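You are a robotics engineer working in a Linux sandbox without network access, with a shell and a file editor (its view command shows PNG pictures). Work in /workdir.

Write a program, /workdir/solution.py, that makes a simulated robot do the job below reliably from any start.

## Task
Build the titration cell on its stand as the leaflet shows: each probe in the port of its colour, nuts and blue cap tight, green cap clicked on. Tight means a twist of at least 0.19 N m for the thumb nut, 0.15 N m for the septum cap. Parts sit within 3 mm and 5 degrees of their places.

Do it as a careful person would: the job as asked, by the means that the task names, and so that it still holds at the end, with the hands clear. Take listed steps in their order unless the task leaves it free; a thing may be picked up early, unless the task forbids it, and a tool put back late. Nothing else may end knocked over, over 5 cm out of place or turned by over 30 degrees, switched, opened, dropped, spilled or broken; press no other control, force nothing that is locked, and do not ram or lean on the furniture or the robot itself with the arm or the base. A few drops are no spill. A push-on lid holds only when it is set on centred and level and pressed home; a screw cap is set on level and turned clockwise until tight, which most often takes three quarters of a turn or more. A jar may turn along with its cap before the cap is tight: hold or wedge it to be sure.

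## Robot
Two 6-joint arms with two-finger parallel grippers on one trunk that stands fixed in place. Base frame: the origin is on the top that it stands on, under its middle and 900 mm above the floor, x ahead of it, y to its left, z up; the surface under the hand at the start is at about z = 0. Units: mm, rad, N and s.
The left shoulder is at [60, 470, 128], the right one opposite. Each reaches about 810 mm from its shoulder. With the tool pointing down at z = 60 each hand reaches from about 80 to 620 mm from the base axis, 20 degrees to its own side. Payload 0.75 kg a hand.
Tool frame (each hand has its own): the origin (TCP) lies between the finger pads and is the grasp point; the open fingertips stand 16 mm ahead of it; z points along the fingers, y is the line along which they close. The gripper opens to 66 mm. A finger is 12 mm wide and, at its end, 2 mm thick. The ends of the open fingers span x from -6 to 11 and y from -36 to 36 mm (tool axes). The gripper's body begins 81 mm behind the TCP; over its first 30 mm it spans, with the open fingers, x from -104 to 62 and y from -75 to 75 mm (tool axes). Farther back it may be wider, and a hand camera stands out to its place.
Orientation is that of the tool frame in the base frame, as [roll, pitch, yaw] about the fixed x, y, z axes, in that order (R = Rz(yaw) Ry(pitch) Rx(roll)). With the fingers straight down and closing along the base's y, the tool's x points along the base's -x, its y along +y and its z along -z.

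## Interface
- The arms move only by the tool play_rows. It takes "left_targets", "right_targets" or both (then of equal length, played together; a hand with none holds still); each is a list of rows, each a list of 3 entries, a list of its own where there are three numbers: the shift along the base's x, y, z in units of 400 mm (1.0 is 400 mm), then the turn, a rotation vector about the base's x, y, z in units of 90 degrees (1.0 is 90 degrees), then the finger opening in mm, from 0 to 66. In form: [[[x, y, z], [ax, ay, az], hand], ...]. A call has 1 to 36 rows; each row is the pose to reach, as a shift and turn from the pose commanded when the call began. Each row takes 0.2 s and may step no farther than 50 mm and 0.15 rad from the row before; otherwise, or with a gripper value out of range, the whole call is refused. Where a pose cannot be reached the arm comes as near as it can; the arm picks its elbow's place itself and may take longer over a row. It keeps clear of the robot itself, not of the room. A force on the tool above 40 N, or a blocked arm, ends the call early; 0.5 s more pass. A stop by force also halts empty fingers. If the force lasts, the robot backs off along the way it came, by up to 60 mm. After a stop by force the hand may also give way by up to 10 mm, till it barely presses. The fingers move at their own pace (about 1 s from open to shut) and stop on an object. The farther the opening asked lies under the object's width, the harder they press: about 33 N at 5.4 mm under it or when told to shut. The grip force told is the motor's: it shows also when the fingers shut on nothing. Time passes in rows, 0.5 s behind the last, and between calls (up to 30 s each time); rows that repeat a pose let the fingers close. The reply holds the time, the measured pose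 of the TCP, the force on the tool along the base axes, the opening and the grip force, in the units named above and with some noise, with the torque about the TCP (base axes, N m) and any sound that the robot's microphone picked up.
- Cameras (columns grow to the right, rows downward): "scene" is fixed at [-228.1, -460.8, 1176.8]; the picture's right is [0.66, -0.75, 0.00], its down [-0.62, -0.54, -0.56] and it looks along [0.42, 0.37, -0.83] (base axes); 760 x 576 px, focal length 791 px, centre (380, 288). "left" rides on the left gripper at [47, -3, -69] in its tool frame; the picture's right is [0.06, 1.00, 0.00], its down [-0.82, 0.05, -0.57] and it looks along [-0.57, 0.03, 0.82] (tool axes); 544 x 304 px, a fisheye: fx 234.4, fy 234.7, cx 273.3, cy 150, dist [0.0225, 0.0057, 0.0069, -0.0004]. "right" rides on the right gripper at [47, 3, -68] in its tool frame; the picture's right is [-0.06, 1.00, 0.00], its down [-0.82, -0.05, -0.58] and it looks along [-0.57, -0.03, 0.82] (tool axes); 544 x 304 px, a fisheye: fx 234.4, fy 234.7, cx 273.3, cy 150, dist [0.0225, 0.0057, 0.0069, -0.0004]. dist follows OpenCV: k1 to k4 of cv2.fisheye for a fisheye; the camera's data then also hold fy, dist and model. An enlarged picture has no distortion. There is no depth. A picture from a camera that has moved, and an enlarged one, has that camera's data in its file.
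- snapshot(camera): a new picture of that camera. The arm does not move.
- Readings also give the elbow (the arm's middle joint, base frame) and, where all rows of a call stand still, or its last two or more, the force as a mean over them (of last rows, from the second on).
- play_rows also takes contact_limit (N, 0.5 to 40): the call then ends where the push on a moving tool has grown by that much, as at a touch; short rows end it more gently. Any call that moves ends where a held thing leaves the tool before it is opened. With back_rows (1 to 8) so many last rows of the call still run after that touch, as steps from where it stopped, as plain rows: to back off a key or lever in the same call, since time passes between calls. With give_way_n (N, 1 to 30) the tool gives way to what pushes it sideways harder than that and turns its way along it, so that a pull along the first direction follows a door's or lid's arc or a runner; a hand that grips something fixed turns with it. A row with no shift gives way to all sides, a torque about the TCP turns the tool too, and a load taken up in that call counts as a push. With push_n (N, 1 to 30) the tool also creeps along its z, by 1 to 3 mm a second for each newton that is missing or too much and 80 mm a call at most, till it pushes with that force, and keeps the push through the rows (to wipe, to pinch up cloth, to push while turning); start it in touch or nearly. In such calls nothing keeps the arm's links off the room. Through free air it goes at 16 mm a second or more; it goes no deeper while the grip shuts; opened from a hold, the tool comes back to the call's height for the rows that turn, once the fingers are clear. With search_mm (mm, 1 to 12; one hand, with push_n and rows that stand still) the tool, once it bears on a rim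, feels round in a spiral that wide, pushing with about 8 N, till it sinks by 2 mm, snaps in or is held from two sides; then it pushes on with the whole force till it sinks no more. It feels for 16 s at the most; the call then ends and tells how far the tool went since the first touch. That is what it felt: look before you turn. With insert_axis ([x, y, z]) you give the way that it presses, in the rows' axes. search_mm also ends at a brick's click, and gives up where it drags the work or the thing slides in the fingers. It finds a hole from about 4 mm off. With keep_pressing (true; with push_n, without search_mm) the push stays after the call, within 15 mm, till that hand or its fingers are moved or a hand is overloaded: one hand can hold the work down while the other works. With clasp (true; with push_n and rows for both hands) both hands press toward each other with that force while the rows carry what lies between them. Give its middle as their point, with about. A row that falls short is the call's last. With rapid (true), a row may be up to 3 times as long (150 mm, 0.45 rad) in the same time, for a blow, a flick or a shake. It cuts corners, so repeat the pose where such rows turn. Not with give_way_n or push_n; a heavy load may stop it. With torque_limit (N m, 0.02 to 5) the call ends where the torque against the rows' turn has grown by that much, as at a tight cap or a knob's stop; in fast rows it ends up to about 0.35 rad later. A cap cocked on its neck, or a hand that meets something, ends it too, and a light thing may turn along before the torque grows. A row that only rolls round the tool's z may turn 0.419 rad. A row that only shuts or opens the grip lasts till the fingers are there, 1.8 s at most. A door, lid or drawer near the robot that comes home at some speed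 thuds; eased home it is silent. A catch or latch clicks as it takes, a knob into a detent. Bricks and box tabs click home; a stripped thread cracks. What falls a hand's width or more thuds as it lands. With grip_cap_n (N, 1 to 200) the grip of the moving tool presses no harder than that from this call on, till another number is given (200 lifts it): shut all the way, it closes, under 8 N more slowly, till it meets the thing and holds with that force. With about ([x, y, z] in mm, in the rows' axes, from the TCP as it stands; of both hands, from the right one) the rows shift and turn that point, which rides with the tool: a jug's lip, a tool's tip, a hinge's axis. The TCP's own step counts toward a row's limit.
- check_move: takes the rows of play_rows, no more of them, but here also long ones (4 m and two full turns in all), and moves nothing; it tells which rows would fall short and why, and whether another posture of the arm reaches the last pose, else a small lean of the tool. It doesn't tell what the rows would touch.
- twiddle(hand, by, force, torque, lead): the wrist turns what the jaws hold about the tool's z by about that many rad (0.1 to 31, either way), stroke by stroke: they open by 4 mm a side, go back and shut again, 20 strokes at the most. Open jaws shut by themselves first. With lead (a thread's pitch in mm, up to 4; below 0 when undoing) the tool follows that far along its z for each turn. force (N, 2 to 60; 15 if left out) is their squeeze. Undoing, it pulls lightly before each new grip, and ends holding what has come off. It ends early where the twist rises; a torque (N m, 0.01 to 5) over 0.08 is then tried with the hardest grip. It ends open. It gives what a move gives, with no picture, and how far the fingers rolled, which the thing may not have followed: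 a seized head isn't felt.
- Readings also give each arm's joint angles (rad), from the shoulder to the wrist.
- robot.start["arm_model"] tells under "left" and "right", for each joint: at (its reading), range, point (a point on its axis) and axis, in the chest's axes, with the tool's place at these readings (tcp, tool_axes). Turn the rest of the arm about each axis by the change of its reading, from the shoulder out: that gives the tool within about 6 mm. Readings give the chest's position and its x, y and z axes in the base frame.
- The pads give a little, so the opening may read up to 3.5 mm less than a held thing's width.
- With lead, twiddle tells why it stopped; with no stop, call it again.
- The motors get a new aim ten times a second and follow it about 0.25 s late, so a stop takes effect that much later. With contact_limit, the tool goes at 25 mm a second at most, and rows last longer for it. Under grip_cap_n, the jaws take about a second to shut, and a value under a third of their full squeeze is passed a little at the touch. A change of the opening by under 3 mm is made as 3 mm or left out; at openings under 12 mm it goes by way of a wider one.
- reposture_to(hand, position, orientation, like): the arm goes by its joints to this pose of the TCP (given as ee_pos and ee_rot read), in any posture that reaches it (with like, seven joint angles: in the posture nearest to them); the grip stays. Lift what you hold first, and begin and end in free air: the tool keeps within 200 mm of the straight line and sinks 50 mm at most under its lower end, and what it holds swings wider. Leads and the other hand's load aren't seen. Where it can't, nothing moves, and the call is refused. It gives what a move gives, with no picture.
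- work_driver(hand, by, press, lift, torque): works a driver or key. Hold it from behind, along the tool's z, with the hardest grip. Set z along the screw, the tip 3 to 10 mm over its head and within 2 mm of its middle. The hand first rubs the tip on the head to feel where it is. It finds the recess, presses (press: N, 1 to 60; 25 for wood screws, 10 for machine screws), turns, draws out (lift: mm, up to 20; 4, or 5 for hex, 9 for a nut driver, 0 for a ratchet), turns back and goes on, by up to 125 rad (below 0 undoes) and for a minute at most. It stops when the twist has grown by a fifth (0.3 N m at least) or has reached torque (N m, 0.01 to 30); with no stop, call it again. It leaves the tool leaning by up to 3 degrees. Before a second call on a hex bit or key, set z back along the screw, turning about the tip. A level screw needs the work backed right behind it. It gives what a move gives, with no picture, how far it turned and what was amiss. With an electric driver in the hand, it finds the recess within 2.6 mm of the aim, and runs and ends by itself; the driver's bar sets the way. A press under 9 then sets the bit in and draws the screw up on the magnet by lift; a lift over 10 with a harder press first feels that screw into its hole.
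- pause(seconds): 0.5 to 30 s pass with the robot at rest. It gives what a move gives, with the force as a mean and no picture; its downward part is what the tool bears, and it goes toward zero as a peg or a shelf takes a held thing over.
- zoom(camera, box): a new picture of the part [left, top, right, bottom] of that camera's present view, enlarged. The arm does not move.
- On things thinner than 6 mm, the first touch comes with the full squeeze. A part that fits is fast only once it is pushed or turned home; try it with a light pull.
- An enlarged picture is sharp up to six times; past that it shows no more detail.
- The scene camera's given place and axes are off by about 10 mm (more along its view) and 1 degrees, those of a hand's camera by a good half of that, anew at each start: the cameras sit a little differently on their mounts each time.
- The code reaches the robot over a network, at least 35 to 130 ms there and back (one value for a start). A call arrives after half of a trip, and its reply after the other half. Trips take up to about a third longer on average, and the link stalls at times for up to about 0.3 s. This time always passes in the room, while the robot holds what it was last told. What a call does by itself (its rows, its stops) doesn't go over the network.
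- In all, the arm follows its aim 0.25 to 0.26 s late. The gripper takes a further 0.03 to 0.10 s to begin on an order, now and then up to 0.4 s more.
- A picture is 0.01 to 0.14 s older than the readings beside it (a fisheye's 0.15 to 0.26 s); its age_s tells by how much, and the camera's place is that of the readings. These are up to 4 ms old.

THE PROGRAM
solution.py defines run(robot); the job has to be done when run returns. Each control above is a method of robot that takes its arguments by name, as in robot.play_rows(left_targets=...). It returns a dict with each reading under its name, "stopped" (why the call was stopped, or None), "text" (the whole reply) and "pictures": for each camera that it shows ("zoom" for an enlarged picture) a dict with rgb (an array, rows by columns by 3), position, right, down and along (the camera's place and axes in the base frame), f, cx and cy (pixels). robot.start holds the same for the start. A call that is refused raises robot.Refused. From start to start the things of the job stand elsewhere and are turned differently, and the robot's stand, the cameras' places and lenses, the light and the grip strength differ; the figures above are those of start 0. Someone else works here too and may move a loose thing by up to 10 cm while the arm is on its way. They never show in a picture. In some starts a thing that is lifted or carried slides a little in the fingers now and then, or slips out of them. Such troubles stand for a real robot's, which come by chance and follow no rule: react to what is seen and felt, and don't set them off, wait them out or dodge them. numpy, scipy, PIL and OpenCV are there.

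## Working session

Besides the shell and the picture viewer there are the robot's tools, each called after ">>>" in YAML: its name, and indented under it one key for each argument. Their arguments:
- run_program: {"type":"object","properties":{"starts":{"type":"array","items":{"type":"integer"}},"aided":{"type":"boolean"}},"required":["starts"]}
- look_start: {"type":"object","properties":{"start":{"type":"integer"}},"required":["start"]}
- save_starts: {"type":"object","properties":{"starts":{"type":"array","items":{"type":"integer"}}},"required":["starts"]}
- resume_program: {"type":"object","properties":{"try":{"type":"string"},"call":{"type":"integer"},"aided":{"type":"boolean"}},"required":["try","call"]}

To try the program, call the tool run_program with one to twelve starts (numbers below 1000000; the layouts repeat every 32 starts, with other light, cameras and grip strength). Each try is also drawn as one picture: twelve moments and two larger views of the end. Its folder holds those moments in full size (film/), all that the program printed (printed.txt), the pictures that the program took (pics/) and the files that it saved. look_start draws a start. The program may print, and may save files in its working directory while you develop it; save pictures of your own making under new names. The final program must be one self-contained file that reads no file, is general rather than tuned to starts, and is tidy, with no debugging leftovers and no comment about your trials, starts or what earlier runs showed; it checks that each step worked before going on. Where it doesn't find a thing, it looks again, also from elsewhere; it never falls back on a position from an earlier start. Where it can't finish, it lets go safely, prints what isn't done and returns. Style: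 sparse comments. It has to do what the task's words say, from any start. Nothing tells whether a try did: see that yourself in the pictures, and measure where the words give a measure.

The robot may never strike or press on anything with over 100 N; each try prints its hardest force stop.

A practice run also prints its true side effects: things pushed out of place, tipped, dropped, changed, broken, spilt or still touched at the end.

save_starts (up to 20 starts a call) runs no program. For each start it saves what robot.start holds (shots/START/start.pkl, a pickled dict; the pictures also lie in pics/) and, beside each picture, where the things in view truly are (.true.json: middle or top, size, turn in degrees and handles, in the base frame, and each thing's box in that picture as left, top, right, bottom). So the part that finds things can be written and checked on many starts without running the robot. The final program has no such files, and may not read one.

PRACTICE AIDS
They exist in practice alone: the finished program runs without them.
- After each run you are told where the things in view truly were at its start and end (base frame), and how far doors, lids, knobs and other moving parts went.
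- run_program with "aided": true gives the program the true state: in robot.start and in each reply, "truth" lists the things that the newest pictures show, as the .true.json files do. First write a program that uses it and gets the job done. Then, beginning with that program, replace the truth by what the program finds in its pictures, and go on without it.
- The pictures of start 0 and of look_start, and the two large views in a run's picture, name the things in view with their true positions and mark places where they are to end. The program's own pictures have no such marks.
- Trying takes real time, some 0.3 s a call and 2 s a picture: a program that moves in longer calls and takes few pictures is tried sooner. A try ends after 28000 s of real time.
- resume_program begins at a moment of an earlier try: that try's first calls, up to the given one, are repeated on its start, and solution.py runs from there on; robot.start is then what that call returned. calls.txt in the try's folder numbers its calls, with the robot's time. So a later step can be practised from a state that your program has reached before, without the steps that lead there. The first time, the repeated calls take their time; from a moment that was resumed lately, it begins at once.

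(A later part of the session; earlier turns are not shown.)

>>> run_program:
  starts: [308,294,290,296,298,299,302,303,304,305,306,307]

```text
start 308: the program ran to its end; ended at 1696 s after 982 calls; force stops 0; side effects: none; picture: runs/049_start308/film.png
truly, at the start (base frame, mm): cell stirrer stand middle [639.0, -119.0, 77.0], turned -84.0 degrees; centring ring middle [459.0, -245.0, 8.0], turned -71.0 degrees; glass titration cell middle [613.0, -282.0, 41.0], turned 92.0 degrees; stirring cross middle [490.0, -37.0, 6.0], turned -131.0 degrees; seal ring middle [699.0, -452.0, 6.0], turned 45.0 degrees; cell head middle [302.0, -422.0, 16.0], turned -134.0 degrees; rubber septum middle [412.0, 10.0, 8.0], turned -17.0 degrees; drying tube middle [430.0, 120.0, 101.0], turned 90.0 degrees; platinum electrode middle [430.0, 220.0, 67.0], turned 90.0 degrees; dosing tip middle [430.0, 170.0, 63.0], turned 90.0 degrees; drain tube middle [430.0, 70.0, 63.0], turned 90.0 degrees; thumb nut middle [601.0, 325.0, 9.0], turned 57.0 degrees; thumb nut middle [479.0, -141.0, 9.0], turned 14.0 degrees; thumb nut middle [604.0, 130.0, 13.0], turned -76.0 degrees; septum cap middle [364.0, 156.0, 11.0], turned 133.0 degrees; vent cap middle [503.0, 157.0, 14.0], turned -29.0 degrees
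truly, at the end (base frame, mm): cell stirrer stand middle [458.0, -254.0, 77.0], turned -124.0 degrees; centring ring middle [459.0, -255.0, 46.0], turned -79.0 degrees; glass titration cell middle [460.0, -255.0, 79.0], turned 32.0 degrees; stirring cross middle [460.0, -257.0, 48.0], turned 145.0 degrees; seal ring middle [460.0, -255.0, 119.0], turned 72.0 degrees; cell head middle [468.0, -261.0, 141.0], turned -124.0 degrees; rubber septum middle [457.0, -255.0, 157.0], turned -75.0 degrees; drying tube middle [487.0, -249.0, 166.0], turned 56.0 degrees; platinum electrode middle [463.0, -284.0, 132.0], turned 72.0 degrees; dosing tip middle [452.0, -225.0, 128.0], turned 9.0 degrees; drain tube middle [428.0, -260.0, 128.0], turned 72.0 degrees; thumb nut middle [399.0, -283.0, 147.0], turned -154.0 degrees; thumb nut middle [513.0, -291.0, 148.0], turned 57.0 degrees; thumb nut middle [462.0, -188.0, 148.0], turned -66.0 degrees; septum cap middle [458.0, -254.0, 156.0], turned 56.0 degrees; vent cap middle [487.0, -249.0, 207.0], turned -79.0 degrees
The cell is built.

start 294: the program ran to its end; ended at 1290 s after 726 calls; force stops 0; side effects: none; picture: runs/049_start294/film.png
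truly, at the start (base frame, mm): cell stirrer stand middle [305.0, 150.0, 77.0], turned -90.0 degrees; centring ring middle [486.0, 228.0, 8.0], turned 145.0 degrees; glass titration cell middle [172.0, 347.0, 41.0], turned 89.0 degrees; stirring cross middle [341.0, -199.0, 10.0], turned 69.0 degrees; seal ring middle [281.0, 564.0, 6.0], turned -20.0 degrees; cell head middle [454.0, 439.0, 16.0], turned -85.0 degrees; rubber septum middle [329.0, -122.0, 11.0], turned -134.0 degrees; drying tube middle [420.0, -70.0, 101.0], turned -90.0 degrees; platinum electrode middle [420.0, -170.0, 67.0], turned -90.0 degrees; dosing tip middle [420.0, -120.0, 63.0], turned -90.0 degrees; drain tube middle [420.0, -20.0, 63.0], turned -90.0 degrees; thumb nut middle [320.0, 302.0, 9.0], turned -142.0 degrees; thumb nut middle [231.0, -160.0, 13.0], turned 73.0 degrees; thumb nut middle [367.0, 4.0, 13.0], turned 34.0 degrees; septum cap middle [507.0, -85.0, 11.0], turned 49.0 degrees; vent cap middle [296.0, -302.0, 10.0], turned -118.0 degrees
truly, at the end (base frame, mm): cell stirrer stand middle [305.0, 151.0, 77.0], turned -89.0 degrees; centring ring middle [306.0, 150.0, 46.0], turned 115.0 degrees; glass titration cell middle [306.0, 149.0, 79.0], turned 76.0 degrees; stirring cross middle [307.0, 148.0, 48.0], turned 63.0 degrees; seal ring middle [306.0, 149.0, 119.0], turned -31.0 degrees; cell head middle [318.0, 151.0, 141.0], turned -89.0 degrees; rubber septum middle [306.0, 151.0, 157.0], turned -134.0 degrees; drying tube middle [327.0, 173.0, 166.0], turned -75.0 degrees; platinum electrode middle [327.0, 130.0, 132.0], turned 45.0 degrees; dosing tip middle [284.0, 172.0, 128.0], turned -93.0 degrees; drain tube middle [284.0, 130.0, 128.0], turned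 -27.0 degrees; thumb nut middle [272.0, 208.0, 148.0], turned -88.0 degrees; thumb nut middle [273.0, 93.0, 147.0], turned -16.0 degrees; thumb nut middle [371.0, 151.0, 148.0], turned 18.0 degrees; septum cap middle [306.0, 151.0, 156.0], turned -23.0 degrees; vent cap middle [327.0, 173.0, 207.0], turned -42.0 degrees
The cell is built.

start 290: the program ran to its end; ended at 1301 s after 704 calls; force stops 0; side effects: none; picture: runs/049_start290/film.png
truly, at the start (base frame, mm): cell stirrer stand middle [263.0, 71.0, 77.0], turned -101.0 degrees; centring ring middle [405.0, 256.0, 8.0], turned -82.0 degrees; glass titration cell middle [117.0, 260.0, 41.0], turned -178.0 degrees; stirring cross middle [480.0, -227.0, 6.0], turned -135.0 degrees; seal ring middle [252.0, 351.0, 6.0], turned -123.0 degrees; cell head middle [437.0, 438.0, 16.0], turned 10.0 degrees; rubber septum middle [191.0, -193.0, 7.0], turned 87.0 degrees; drying tube middle [420.0, -170.0, 101.0], turned -90.0 degrees; platinum electrode middle [420.0, -270.0, 67.0], turned -90.0 degrees; dosing tip middle [420.0, -220.0, 63.0], turned -90.0 degrees; drain tube middle [420.0, -120.0, 63.0], turned -90.0 degrees; thumb nut middle [492.0, -7.0, 9.0], turned -108.0 degrees; thumb nut middle [263.0, -347.0, 9.0], turned 21.0 degrees; thumb nut middle [173.0, -67.0, 9.0], turned 134.0 degrees; septum cap middle [493.0, 59.0, 11.0], turned 76.0 degrees; vent cap middle [316.0, -79.0, 14.0], turned 53.0 degrees
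truly, at the end (base frame, mm): cell stirrer stand middle [263.0, 72.0, 77.0], turned -100.0 degrees; centring ring middle [262.0, 72.0, 46.0], turned -126.0 degrees; glass titration cell middle [262.0, 72.0, 79.0], turned 177.0 degrees; seal ring middle [262.0, 71.0, 119.0], turned -146.0 degrees; cell head middle [274.0, 70.0, 141.0], turned -101.0 degrees; rubber septum middle [262.0, 72.0, 157.0], turned -55.0 degrees; drying tube middle [287.0, 89.0, 166.0], turned -71.0 degrees; platinum electrode middle [279.0, 47.0, 132.0], turned -39.0 degrees; dosing tip middle [246.0, 97.0, 128.0], turned -22.0 degrees; drain tube middle [238.0, 55.0, 128.0], turned -72.0 degrees; thumb nut middle [328.0, 60.0, 148.0], turned -68.0 degrees; thumb nut middle [220.0, 22.0, 147.0], turned -134.0 degrees; thumb nut middle [241.0, 134.0, 148.0], turned 87.0 degrees; septum cap middle [262.0, 72.0, 156.0], turned 28.0 degrees; vent cap middle [287.0, 89.0, 207.0], turned 25.0 degrees
The cell is built.

start 296: the program ran to its end; ended at 1350 s after 759 calls; force stops 0; side effects: none; picture: runs/049_start296/film.png
truly, at the start (base frame, mm): cell stirrer stand middle [180.0, 132.0, 77.0], turned 87.0 degrees; centring ring middle [466.0, 238.0, 8.0], turned -153.0 degrees; glass titration cell middle [275.0, 350.0, 41.0], turned -100.0 degrees; stirring cross middle [355.0, 181.0, 6.0], turned -124.0 degrees; seal ring middle [219.0, 502.0, 6.0], turned 140.0 degrees; cell head middle [444.0, 431.0, 16.0], turned -50.0 degrees; rubber septum middle [281.0, 256.0, 7.0], turned -135.0 degrees; drying tube middle [420.0, -70.0, 101.0], turned -90.0 degrees; platinum electrode middle [420.0, -170.0, 67.0], turned -90.0 degrees; dosing tip middle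 [420.0, -120.0, 63.0], turned -90.0 degrees; drain tube middle [420.0, -20.0, 63.0], turned -90.0 degrees; thumb nut middle [284.0, -9.0, 13.0], turned -112.0 degrees; thumb nut middle [184.0, -71.0, 9.0], turned -78.0 degrees; thumb nut middle [251.0, -263.0, 9.0], turned -109.0 degrees; septum cap middle [499.0, 60.0, 11.0], turned -3.0 degrees; vent cap middle [540.0, -72.0, 10.0], turned 133.0 degrees
truly, at the end (base frame, mm): cell stirrer stand middle [228.0, 198.0, 77.0], turned 85.0 degrees; centring ring middle [228.0, 197.0, 46.0], turned -129.0 degrees; glass titration cell middle [229.0, 197.0, 79.0], turned -119.0 degrees; stirring cross middle [228.0, 197.0, 48.0], turned -155.0 degrees; seal ring middle [229.0, 198.0, 119.0], turned 73.0 degrees; cell head middle [216.0, 199.0, 141.0], turned 84.0 degrees; rubber septum middle [228.0, 198.0, 157.0], turned 86.0 degrees; drying tube middle [205.0, 179.0, 166.0], turned -92.0 degrees; platinum electrode middle [208.0, 221.0, 132.0], turned -97.0 degrees; dosing tip middle [247.0, 175.0, 128.0], turned -36.0 degrees; drain tube middle [251.0, 217.0, 128.0], turned -147.0 degrees; thumb nut middle [162.0, 204.0, 148.0], turned -77.0 degrees; thumb nut middle [255.0, 138.0, 148.0], turned 53.0 degrees; thumb nut middle [266.0, 251.0, 147.0], turned 157.0 degrees; septum cap middle [228.0, 198.0, 156.0], turned -37.0 degrees; vent cap middle [205.0, 179.0, 207.0], turned 162.0 degrees
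The cell is built.

start 298: the program ran to its end; ended at 1303 s after 751 calls; force stops 0; side effects: none; picture: runs/049_start298/film.png
truly, at the start (base frame, mm): cell stirrer stand middle [305.0, -50.0, 77.0], turned -90.0 degrees; centring ring middle [473.0, -88.0, 8.0], turned -63.0 degrees; glass titration cell middle [206.0, 121.0, 41.0], turned -41.0 degrees; stirring cross middle [158.0, -129.0, 6.0], turned -146.0 degrees; seal ring middle [174.0, 321.0, 6.0], turned 56.0 degrees; cell head middle [416.0, 334.0, 16.0], turned 90.0 degrees; rubber septum middle [412.0, 144.0, 7.0], turned -44.0 degrees; drying tube middle [410.0, -284.0, 101.0], turned -85.0 degrees; platinum electrode middle [419.0, -383.0, 67.0], turned -85.0 degrees; dosing tip middle [414.0, -334.0, 63.0], turned -85.0 degrees; drain tube middle [405.0, -234.0, 63.0], turned -85.0 degrees; thumb nut middle [494.0, -287.0, 9.0], turned -180.0 degrees; thumb nut middle [548.0, -351.0, 9.0], turned 174.0 degrees; thumb nut middle [239.0, -297.0, 13.0], turned 32.0 degrees; septum cap middle [141.0, -213.0, 11.0], turned -35.0 degrees; vent cap middle [362.0, -394.0, 14.0], turned 82.0 degrees
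truly, at the end (base frame, mm): cell stirrer stand middle [280.0, -86.0, 77.0], turned -92.0 degrees; centring ring middle [281.0, -87.0, 46.0], turned -50.0 degrees; glass titration cell middle [281.0, -86.0, 79.0], turned -49.0 degrees; stirring cross middle [281.0, -86.0, 48.0], turned 120.0 degrees; seal ring middle [281.0, -85.0, 119.0], turned -167.0 degrees; cell head middle [293.0, -87.0, 141.0], turned -92.0 degrees; rubber septum middle [281.0, -86.0, 157.0], turned -63.0 degrees; drying tube middle [302.0, -66.0, 166.0], turned -63.0 degrees; platinum electrode middle [301.0, -109.0, 132.0], turned 12.0 degrees; dosing tip middle [260.0, -65.0, 128.0], turned 43.0 degrees; drain tube middle [258.0, -107.0, 128.0], turned -62.0 degrees; thumb nut middle [249.0, -28.0, 148.0], turned -67.0 degrees; thumb nut middle [245.0, -142.0, 147.0], turned 95.0 degrees; thumb nut middle [346.0, -89.0, 148.0], turned 73.0 degrees; septum cap middle [280.0, -86.0, 156.0], turned -66.0 degrees; vent cap middle [302.0, -67.0, 207.0], turned 124.0 degrees
The cell is built.

start 299: the program ran to its end; ended at 1418 s after 803 calls; force stops 0; side effects: none; picture: runs/049_start299/film.png
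truly, at the start (base frame, mm): cell stirrer stand middle [182.0, 206.0, 77.0], turned -92.0 degrees; centring ring middle [222.0, 445.0, 8.0], turned 9.0 degrees; glass titration cell middle [363.0, 233.0, 41.0], turned 21.0 degrees; stirring cross middle [109.0, 62.0, 6.0], turned 124.0 degrees; seal ring middle [158.0, 601.0, 6.0], turned 90.0 degrees; cell head middle [432.0, 601.0, 16.0], turned -148.0 degrees; rubber septum middle [454.0, -141.0, 7.0], turned -138.0 degrees; drying tube middle [382.0, -8.0, 101.0], turned -91.0 degrees; platinum electrode middle [381.0, -108.0, 67.0], turned -91.0 degrees; dosing tip middle [381.0, -58.0, 63.0], turned -91.0 degrees; drain tube middle [383.0, 42.0, 63.0], turned -91.0 degrees; thumb nut middle [234.0, 84.0, 13.0], turned 79.0 degrees; thumb nut middle [240.0, -231.0, 9.0], turned -123.0 degrees; thumb nut middle [55.0, -82.0, 9.0], turned -84.0 degrees; septum cap middle [119.0, -142.0, 11.0], turned -170.0 degrees; vent cap middle [452.0, -190.0, 10.0], turned -32.0 degrees
truly, at the end (base frame, mm): cell stirrer stand middle [250.0, 226.0, 77.0], turned -100.0 degrees; centring ring middle [251.0, 227.0, 46.0], turned -32.0 degrees; glass titration cell middle [252.0, 227.0, 79.0], turned 12.0 degrees; stirring cross middle [251.0, 226.0, 48.0], turned -10.0 degrees; cell head middle [262.0, 224.0, 141.0], turned -100.0 degrees; rubber septum middle [250.0, 226.0, 157.0], turned -106.0 degrees; drying tube middle [274.0, 243.0, 166.0], turned -70.0 degrees; platinum electrode middle [267.0, 202.0, 132.0], turned -86.0 degrees; dosing tip middle [232.0, 251.0, 128.0], turned -86.0 degrees; drain tube middle [225.0, 209.0, 128.0], turned -69.0 degrees; thumb nut middle [315.0, 215.0, 148.0], turned 111.0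 degrees; thumb nut middle [207.0, 176.0, 147.0], turned 31.0 degrees; thumb nut middle [227.0, 288.0, 148.0], turned 89.0 degrees; septum cap middle [250.0, 226.0, 156.0], turned -116.0 degrees; vent cap middle [274.0, 243.0, 207.0], turned 35.0 degrees
The cell is built.

start 302: the program ran to its end; ended at 1403 s after 779 calls; force stops 0; side effects: none; picture: runs/049_start302/film.png
truly, at the start (base frame, mm): cell stirrer stand middle [321.0, 176.0, 77.0], turned -68.0 degrees; centring ring middle [437.0, 347.0, 8.0], turned -90.0 degrees; glass titration cell middle [101.0, 228.0, 41.0], turned 155.0 degrees; stirring cross middle [505.0, -5.0, 6.0], turned -17.0 degrees; seal ring middle [251.0, 469.0, 6.0], turned 71.0 degrees; cell head middle [425.0, 501.0, 16.0], turned -101.0 degrees; rubber septum middle [507.0, -217.0, 7.0], turned -33.0 degrees; drying tube middle [420.0, -70.0, 101.0], turned -90.0 degrees; platinum electrode middle [420.0, -170.0, 67.0], turned -90.0 degrees; dosing tip middle [420.0, -120.0, 63.0], turned -90.0 degrees; drain tube middle [420.0, -20.0, 63.0], turned -90.0 degrees; thumb nut middle [460.0, 76.0, 9.0], turned -7.0 degrees; thumb nut middle [410.0, 41.0, 9.0], turned 175.0 degrees; thumb nut middle [195.0, -128.0, 9.0], turned 3.0 degrees; septum cap middle [174.0, 7.0, 11.0], turned 161.0 degrees; vent cap middle [403.0, -263.0, 10.0], turned -137.0 degrees
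truly, at the end (base frame, mm): cell stirrer stand middle [320.0, 177.0, 77.0], turned -68.0 degrees; centring ring middle [320.0, 176.0, 46.0], turned -113.0 degrees; glass titration cell middle [319.0, 175.0, 79.0], turned -158.0 degrees; stirring cross middle [320.0, 176.0, 48.0], turned -9.0 degrees; seal ring middle [320.0, 175.0, 119.0], turned 50.0 degrees; cell head middle [332.0, 182.0, 141.0], turned -68.0 degrees; drying tube middle [333.0, 205.0, 166.0], turned -70.0 degrees; platinum electrode middle [348.0, 166.0, 132.0], turned -68.0 degrees; dosing tip middle [293.0, 189.0, 128.0], turned -53.0 degrees; drain tube middle [309.0, 150.0, 128.0], turned -159.0 degrees; thumb nut middle [382.0, 202.0, 148.0], turned 25.0 degrees; thumb nut middle [269.0, 218.0, 148.0], turned -109.0 degrees; thumb nut middle [311.0, 112.0, 147.0], turned -49.0 degrees; septum cap middle [321.0, 177.0, 156.0], turned -162.0 degrees; vent cap middle [333.0, 205.0, 207.0], turned -42.0 degrees
The cell is built.

start 303: the program ran to its end; ended at 1824 s after 1003 calls; force stops 0; side effects: none; picture: runs/049_start303/film.png
truly, at the start (base frame, mm): cell stirrer stand middle [730.0, -148.0, 77.0], turned -104.0 degrees; centring ring middle [428.0, -310.0, 8.0], turned -75.0 degrees; glass titration cell middle [390.0, -163.0, 41.0], turned 54.0 degrees; stirring cross middle [621.0, 217.0, 9.0], turned 142.0 degrees; seal ring middle [677.0, -441.0, 6.0], turned -108.0 degrees; cell head middle [470.0, -523.0, 16.0], turned -146.0 degrees; rubber septum middle [583.0, -138.0, 7.0], turned -115.0 degrees; drying tube middle [416.0, 117.0, 101.0], turned 87.0 degrees; platinum electrode middle [421.0, 217.0, 67.0], turned 87.0 degrees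; dosing tip middle [418.0, 167.0, 63.0], turned 87.0 degrees; drain tube middle [414.0, 67.0, 63.0], turned 87.0 degrees; thumb nut middle [556.0, 342.0, 9.0], turned 84.0 degrees; thumb nut middle [505.0, 253.0, 13.0], turned -43.0 degrees; thumb nut middle [656.0, 125.0, 9.0], turned -2.0 degrees; septum cap middle [471.0, 153.0, 15.0], turned 5.0 degrees; vent cap middle [448.0, 335.0, 10.0], turned 79.0 degrees
truly, at the end (base frame, mm): cell stirrer stand middle [479.0, -298.0, 77.0], turned -125.0 degrees; centring ring middle [479.0, -297.0, 46.0], turned -82.0 degrees; glass titration cell middle [480.0, -297.0, 79.0], turned 46.0 degrees; stirring cross middle [481.0, -299.0, 48.0], turned 55.0 degrees; seal ring middle [480.0, -297.0, 119.0], turned -53.0 degrees; cell head middle [489.0, -305.0, 141.0], turned -125.0 degrees; drying tube middle [509.0, -293.0, 166.0], turned 41.0 degrees; platinum electrode middle [484.0, -328.0, 132.0], turned 88.0 degrees; dosing tip middle [474.0, -268.0, 128.0], turned 9.0 degrees; drain tube middle [450.0, -303.0, 128.0], turned 55.0 degrees; thumb nut middle [420.0, -326.0, 147.0], turned -95.0 degrees; thumb nut middle [485.0, -232.0, 148.0], turned -68.0 degrees; thumb nut middle [534.0, -335.0, 148.0], turned -8.0 degrees; septum cap middle [479.0, -298.0, 156.0], turned 64.0 degrees; vent cap middle [509.0, -293.0, 207.0], turned 136.0 degrees
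The cell is built.

start 304: the program ran to its end; ended at 1177 s after 678 calls; force stops 0; side effects: none; picture: runs/049_start304/film.png
truly, at the start (base frame, mm): cell stirrer stand middle [255.0, 161.0, 77.0], turned 11.0 degrees; centring ring middle [438.0, 244.0, 8.0], turned 121.0 degrees; glass titration cell middle [70.0, 235.0, 41.0], turned -102.0 degrees; stirring cross middle [293.0, -264.0, 6.0], turned 160.0 degrees; seal ring middle [232.0, 458.0, 6.0], turned -85.0 degrees; cell head middle [447.0, 546.0, 16.0], turned -36.0 degrees; rubber septum middle [487.0, 138.0, 7.0], turned -157.0 degrees; drying tube middle [379.0, -62.0, 101.0], turned -91.0 degrees; platinum electrode middle [377.0, -162.0, 67.0], turned -91.0 degrees; dosing tip middle [378.0, -112.0, 63.0], turned -91.0 degrees; drain tube middle [380.0, -12.0, 63.0], turned -91.0 degrees; thumb nut middle [490.0, 87.0, 9.0], turned 165.0 degrees; thumb nut middle [507.0, -48.0, 9.0], turned -34.0 degrees; thumb nut middle [234.0, 7.0, 13.0], turned -136.0 degrees; septum cap middle [211.0, -106.0, 15.0], turned 63.0 degrees; vent cap middle [200.0, -58.0, 14.0], turned -177.0 degrees
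truly, at the end (base frame, mm): cell stirrer stand middle [255.0, 162.0, 77.0], turned 11.0 degrees; centring ring middle [255.0, 162.0, 46.0], turned 73.0 degrees; glass titration cell middle [256.0, 163.0, 79.0], turned -58.0 degrees; stirring cross middle [257.0, 163.0, 48.0], turned 74.0 degrees; seal ring middle [257.0, 163.0, 119.0], turned -159.0 degrees; cell head middle [252.0, 175.0, 141.0], turned 11.0 degrees; rubber septum middle [255.0, 163.0, 157.0], turned -176.0 degrees; drying tube middle [230.0, 180.0, 166.0], turned -94.0 degrees; platinum electrode middle [271.0, 188.0, 132.0], turned -173.0 degrees; dosing tip middle [238.0, 138.0, 128.0], turned -49.0 degrees; drain tube middle [279.0, 146.0, 128.0], turned -79.0 degrees; thumb nut middle [205.0, 119.0, 148.0], turned -169.0 degrees; thumb nut middle [317.0, 141.0, 147.0], turned -154.0 degrees; thumb nut middle [242.0, 227.0, 148.0], turned -54.0 degrees; septum cap middle [255.0, 163.0, 156.0], turned 75.0 degrees; vent cap middle [230.0, 179.0, 207.0], turned -91.0 degrees
The cell is built.

start 305: the program ran to its end; ended at 1658 s after 913 calls; force stops 0; side effects: none; picture: runs/049_start305/film.png
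truly, at the start (base frame, mm): cell stirrer stand middle [646.0, 14.0, 77.0], turned 2.0 degrees; centring ring middle [390.0, -155.0, 8.0], turned -38.0 degrees; glass titration cell middle [724.0, -181.0, 41.0], turned 43.0 degrees; stirring cross middle [397.0, -1.0, 6.0], turned 56.0 degrees; seal ring middle [692.0, -381.0, 6.0], turned -107.0 degrees; cell head middle [406.0, -414.0, 16.0], turned -41.0 degrees; rubber septum middle [534.0, 336.0, 11.0], turned 38.0 degrees; drying tube middle [430.0, 220.0, 101.0], turned 90.0 degrees; platinum electrode middle [430.0, 320.0, 67.0], turned 90.0 degrees; dosing tip middle [430.0, 270.0, 63.0], turned 90.0 degrees; drain tube middle [430.0, 170.0, 63.0], turned 90.0 degrees; thumb nut middle [221.0, 225.0, 9.0], turned 45.0 degrees; thumb nut middle [459.0, -11.0, 9.0], turned -65.0 degrees; thumb nut middle [511.0, 125.0, 13.0], turned -103.0 degrees; septum cap middle [568.0, 473.0, 11.0], turned -162.0 degrees; vent cap middle [315.0, 326.0, 10.0], turned -88.0 degrees
truly, at the end (base frame, mm): cell stirrer stand middle [422.0, -215.0, 77.0], turned 16.0 degrees; centring ring middle [422.0, -215.0, 46.0], turned -25.0 degrees; glass titration cell middle [423.0, -215.0, 79.0], turned -43.0 degrees; stirring cross middle [420.0, -216.0, 48.0], turned -13.0 degrees; seal ring middle [423.0, -214.0, 119.0], turned -73.0 degrees; cell head middle [419.0, -203.0, 141.0], turned 16.0 degrees; rubber septum middle [423.0, -214.0, 157.0], turned 25.0 degrees; drying tube middle [396.0, -200.0, 166.0], turned 76.0 degrees; platinum electrode middle [437.0, -188.0, 132.0], turned 76.0 degrees; dosing tip middle [408.0, -240.0, 128.0], turned 32.0 degrees; drain tube middle [448.0, -229.0, 128.0], turned 29.0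 degrees; thumb nut middle [486.0, -230.0, 147.0], turned -60.0 degrees; thumb nut middle [403.0, -151.0, 148.0], turned 68.0 degrees; thumb nut middle [376.0, -262.0, 147.0], turned -59.0 degrees; septum cap middle [422.0, -214.0, 156.0], turned 95.0 degrees; vent cap middle [396.0, -200.0, 207.0], turned -12.0 degrees
The cell is built.

start 306: the program ran to its end; ended at 1282 s after 695 calls; force stops 0; side effects: none; picture: runs/049_start306/film.png
truly, at the start (base frame, mm): cell stirrer stand middle [220.0, 151.0, 77.0], turned -93.0 degrees; centring ring middle [419.0, 231.0, 8.0], turned 74.0 degrees; glass titration cell middle [268.0, 328.0, 41.0], turned 58.0 degrees; stirring cross middle [19.0, -86.0, 6.0], turned 88.0 degrees; seal ring middle [234.0, 527.0, 6.0], turned -9.0 degrees; cell head middle [528.0, 464.0, 16.0], turned -136.0 degrees; rubber septum middle [448.0, -16.0, 7.0], turned 140.0 degrees; drying tube middle [370.0, -70.0, 101.0], turned -90.0 degrees; platinum electrode middle [370.0, -170.0, 67.0], turned -90.0 degrees; dosing tip middle [370.0, -120.0, 63.0], turned -90.0 degrees; drain tube middle [370.0, -20.0, 63.0], turned -90.0 degrees; thumb nut middle [402.0, 124.0, 9.0], turned -10.0 degrees; thumb nut middle [98.0, -72.0, 9.0], turned -58.0 degrees; thumb nut middle [101.0, -205.0, 9.0], turned 151.0 degrees; septum cap middle [304.0, -143.0, 15.0], turned -116.0 degrees; vent cap middle [238.0, -192.0, 14.0], turned -27.0 degrees
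truly, at the end (base frame, mm): cell stirrer stand middle [224.0, 155.0, 77.0], turned -93.0 degrees; centring ring middle [225.0, 154.0, 46.0], turned 39.0 degrees; glass titration cell middle [226.0, 154.0, 79.0], turned 28.0 degrees; seal ring middle [225.0, 153.0, 119.0], turned -102.0 degrees; cell head middle [237.0, 154.0, 141.0], turned -93.0 degrees; rubber septum middle [224.0, 155.0, 157.0], turned 168.0 degrees; drying tube middle [247.0, 174.0, 166.0], turned -93.0 degrees; platinum electrode middle [244.0, 132.0, 132.0], turned -31.0 degrees; dosing tip middle [205.0, 177.0, 128.0], turned -94.0 degrees; drain tube middle [202.0, 134.0, 128.0], turned -173.0 degrees; thumb nut middle [290.0, 151.0, 148.0], turned 15.0 degrees; thumb nut middle [195.0, 214.0, 148.0], turned 122.0 degrees; thumb nut middle [188.0, 99.0, 147.0], turned -82.0 degrees; septum cap middle [224.0, 154.0, 156.0], turned -165.0 degrees; vent cap middle [247.0, 174.0, 207.0], turned 3.0 degrees
The cell is built.

start 307: the program ran to its end; ended at 1350 s after 759 calls; force stops 0; side effects: none; picture: runs/049_start307/film.png
truly, at the start (base frame, mm): cell stirrer stand middle [201.0, -23.0, 77.0], turned -108.0 degrees; centring ring middle [438.0, 129.0, 8.0], turned 100.0 degrees; glass titration cell middle [183.0, 157.0, 41.0], turned 68.0 degrees; stirring cross middle [506.0, -256.0, 6.0], turned -8.0 degrees; seal ring middle [171.0, 338.0, 6.0], turned 25.0 degrees; cell head middle [353.0, 340.0, 16.0], turned -80.0 degrees; rubber septum middle [384.0, -208.0, 11.0], turned 117.0 degrees; drying tube middle [428.0, -254.0, 101.0], turned -88.0 degrees; platinum electrode middle [431.0, -354.0, 67.0], turned -88.0 degrees; dosing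 tip middle [429.0, -304.0, 63.0], turned -88.0 degrees; drain tube middle [426.0, -204.0, 63.0], turned -88.0 degrees; thumb nut middle [566.0, -423.0, 9.0], turned 23.0 degrees; thumb nut middle [107.0, -166.0, 9.0], turned -65.0 degrees; thumb nut middle [442.0, -160.0, 13.0], turned 90.0 degrees; septum cap middle [328.0, -410.0, 14.0], turned 134.0 degrees; vent cap middle [55.0, -293.0, 10.0], turned -63.0 degrees
truly, at the end (base frame, mm): cell stirrer stand middle [242.0, -43.0, 77.0], turned -112.0 degrees; centring ring middle [242.0, -42.0, 46.0], turned 91.0 degrees; glass titration cell middle [241.0, -43.0, 79.0], turned -54.0 degrees; stirring cross middle [242.0, -44.0, 48.0], turned -172.0 degrees; seal ring middle [241.0, -43.0, 119.0], turned 29.0 degrees; cell head middle [253.0, -48.0, 141.0], turned -112.0 degrees; rubber septum middle [242.0, -43.0, 157.0], turned -172.0 degrees; drying tube middle [269.0, -31.0, 166.0], turned -55.0 degrees; platinum electrode middle [253.0, -71.0, 132.0], turned -2.0 degrees; dosing tip middle [230.0, -15.0, 128.0], turned -5.0 degrees; drain tube middle [214.0, -55.0, 128.0], turned -82.0 degrees; thumb nut middle [190.0, -83.0, 147.0], turned -108.0 degrees; thumb nut middle [233.0, 23.0, 148.0], turned -58.0 degrees; thumb nut middle [303.0, -68.0, 148.0], turned -72.0 degrees; septum cap middle [242.0, -43.0, 156.0], turned -109.0 degrees; vent cap middle [269.0, -31.0, 207.0], turned 152.0 degrees
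The cell is built.
```

```bash
cd /workdir; cmp solution.py tmp/solution_049.py && echo same; ls runs | tail -30; ls runs/049_start308 runs/049_start308/film
```

```text
same
045_start256
045_start257
045_start259
045_start260
045_start261
045_start262
045_start263
045_start265
045_start268
045_start269
045_start276
045_start283
047_start155
047_start262
047_start276
047_start283
048_start276
048_start283
049_start290
049_start294
049_start296
049_start298
049_start299
049_start302
049_start303
049_start304
049_start305
049_start306
049_start307
049_start308
runs/049_start308:
calls.txt
film
film.png
pics
printed.txt
solution.py

runs/049_start308/film:
00_0s.png
01_80s.png
02_178s.png
03_278s.png
04_438s.png
05_566s.png
06_734s.png
07_948s.png
08_1254s.png
09_1429s.png
10_1534s.png
11_1696s.png
```

View /workdir/runs/049_start308/film.png

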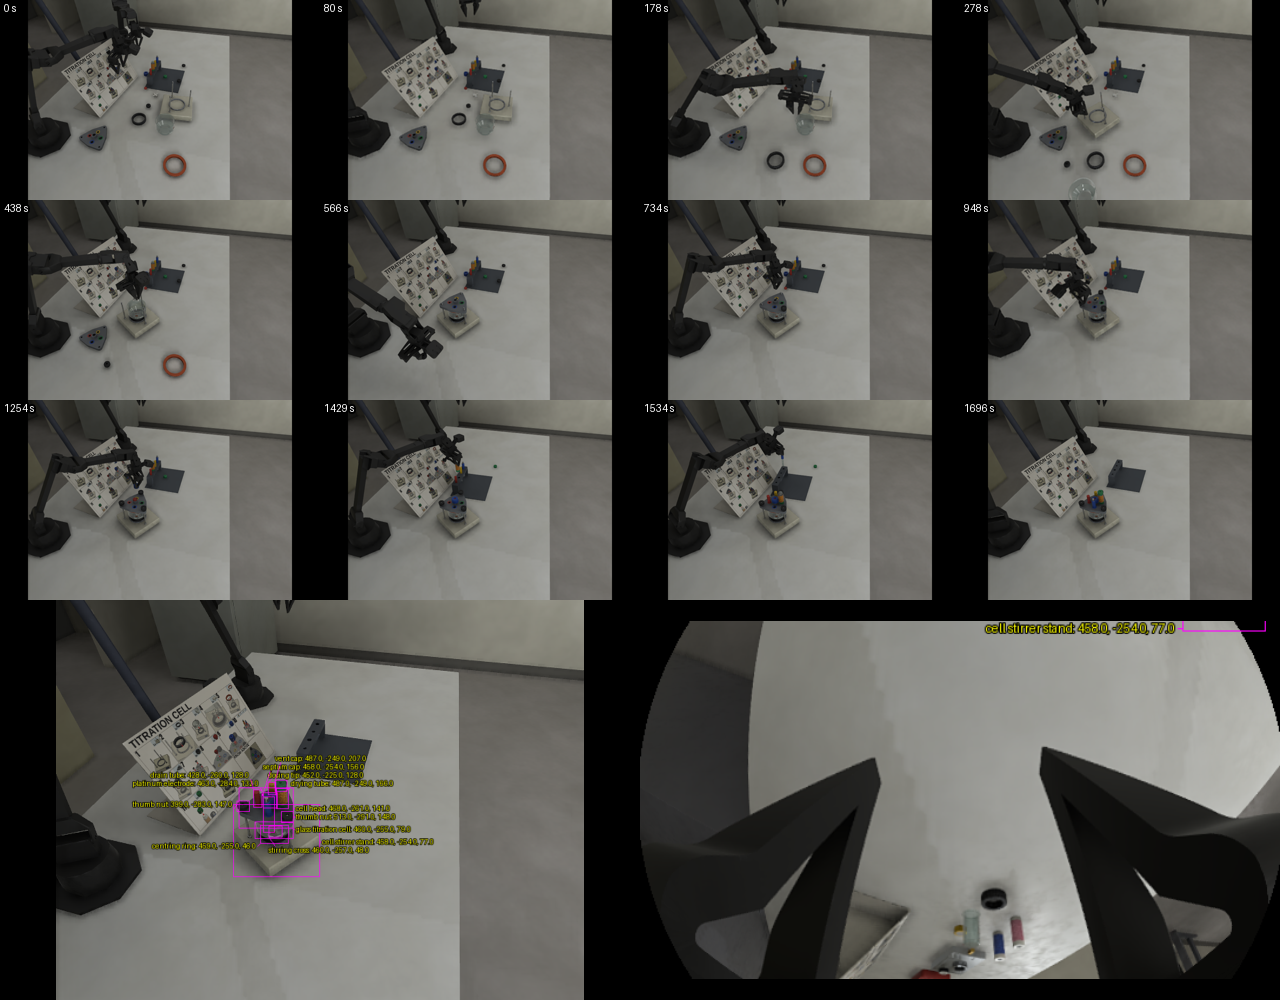

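```bash
cd /workdir; for n in 290 294 296 298 299 302 303 304 305 306 307 308; do echo "== $n"; cat runs/049_start$n/printed.txt; tail -1 runs/049_start$n/calls.txt | cut -c1-150; done; wc -l src/*
```

```text
== 290
The cell is built.
704 1300.5 s play_rows
== 294
The cell is built.
726 1290.2 s play_rows
== 296
The cell is built.
759 1350.2 s play_rows
== 298
The cell is built.
751 1302.8 s play_rows
== 299
The cell is built.
803 1418.0 s play_rows
== 302
The cell is built.
779 1403.1 s play_rows
== 303
The cell is built.
1003 1823.8 s play_rows
== 304
The cell is built.
678 1177.2 s play_rows
== 305
The cell is built.
913 1658.0 s play_rows
== 306
The cell is built.
695 1282.0 s play_rows
== 307
The cell is built.
759 1350.3 s play_rows
== 308
The cell is built.
982 1695.8 s play_rows
    96 src/00_geom.py
   162 src/10_shapes.py
    90 src/15_parts.py
   172 src/20_vision.py
   130 src/25_robot.py
    89 src/30_belief.py
   417 src/35_world.py
   206 src/40_arm.py
   590 src/45_plan.py
   587 src/50_job.py
     9 src/90_run.py
  2548 total
```

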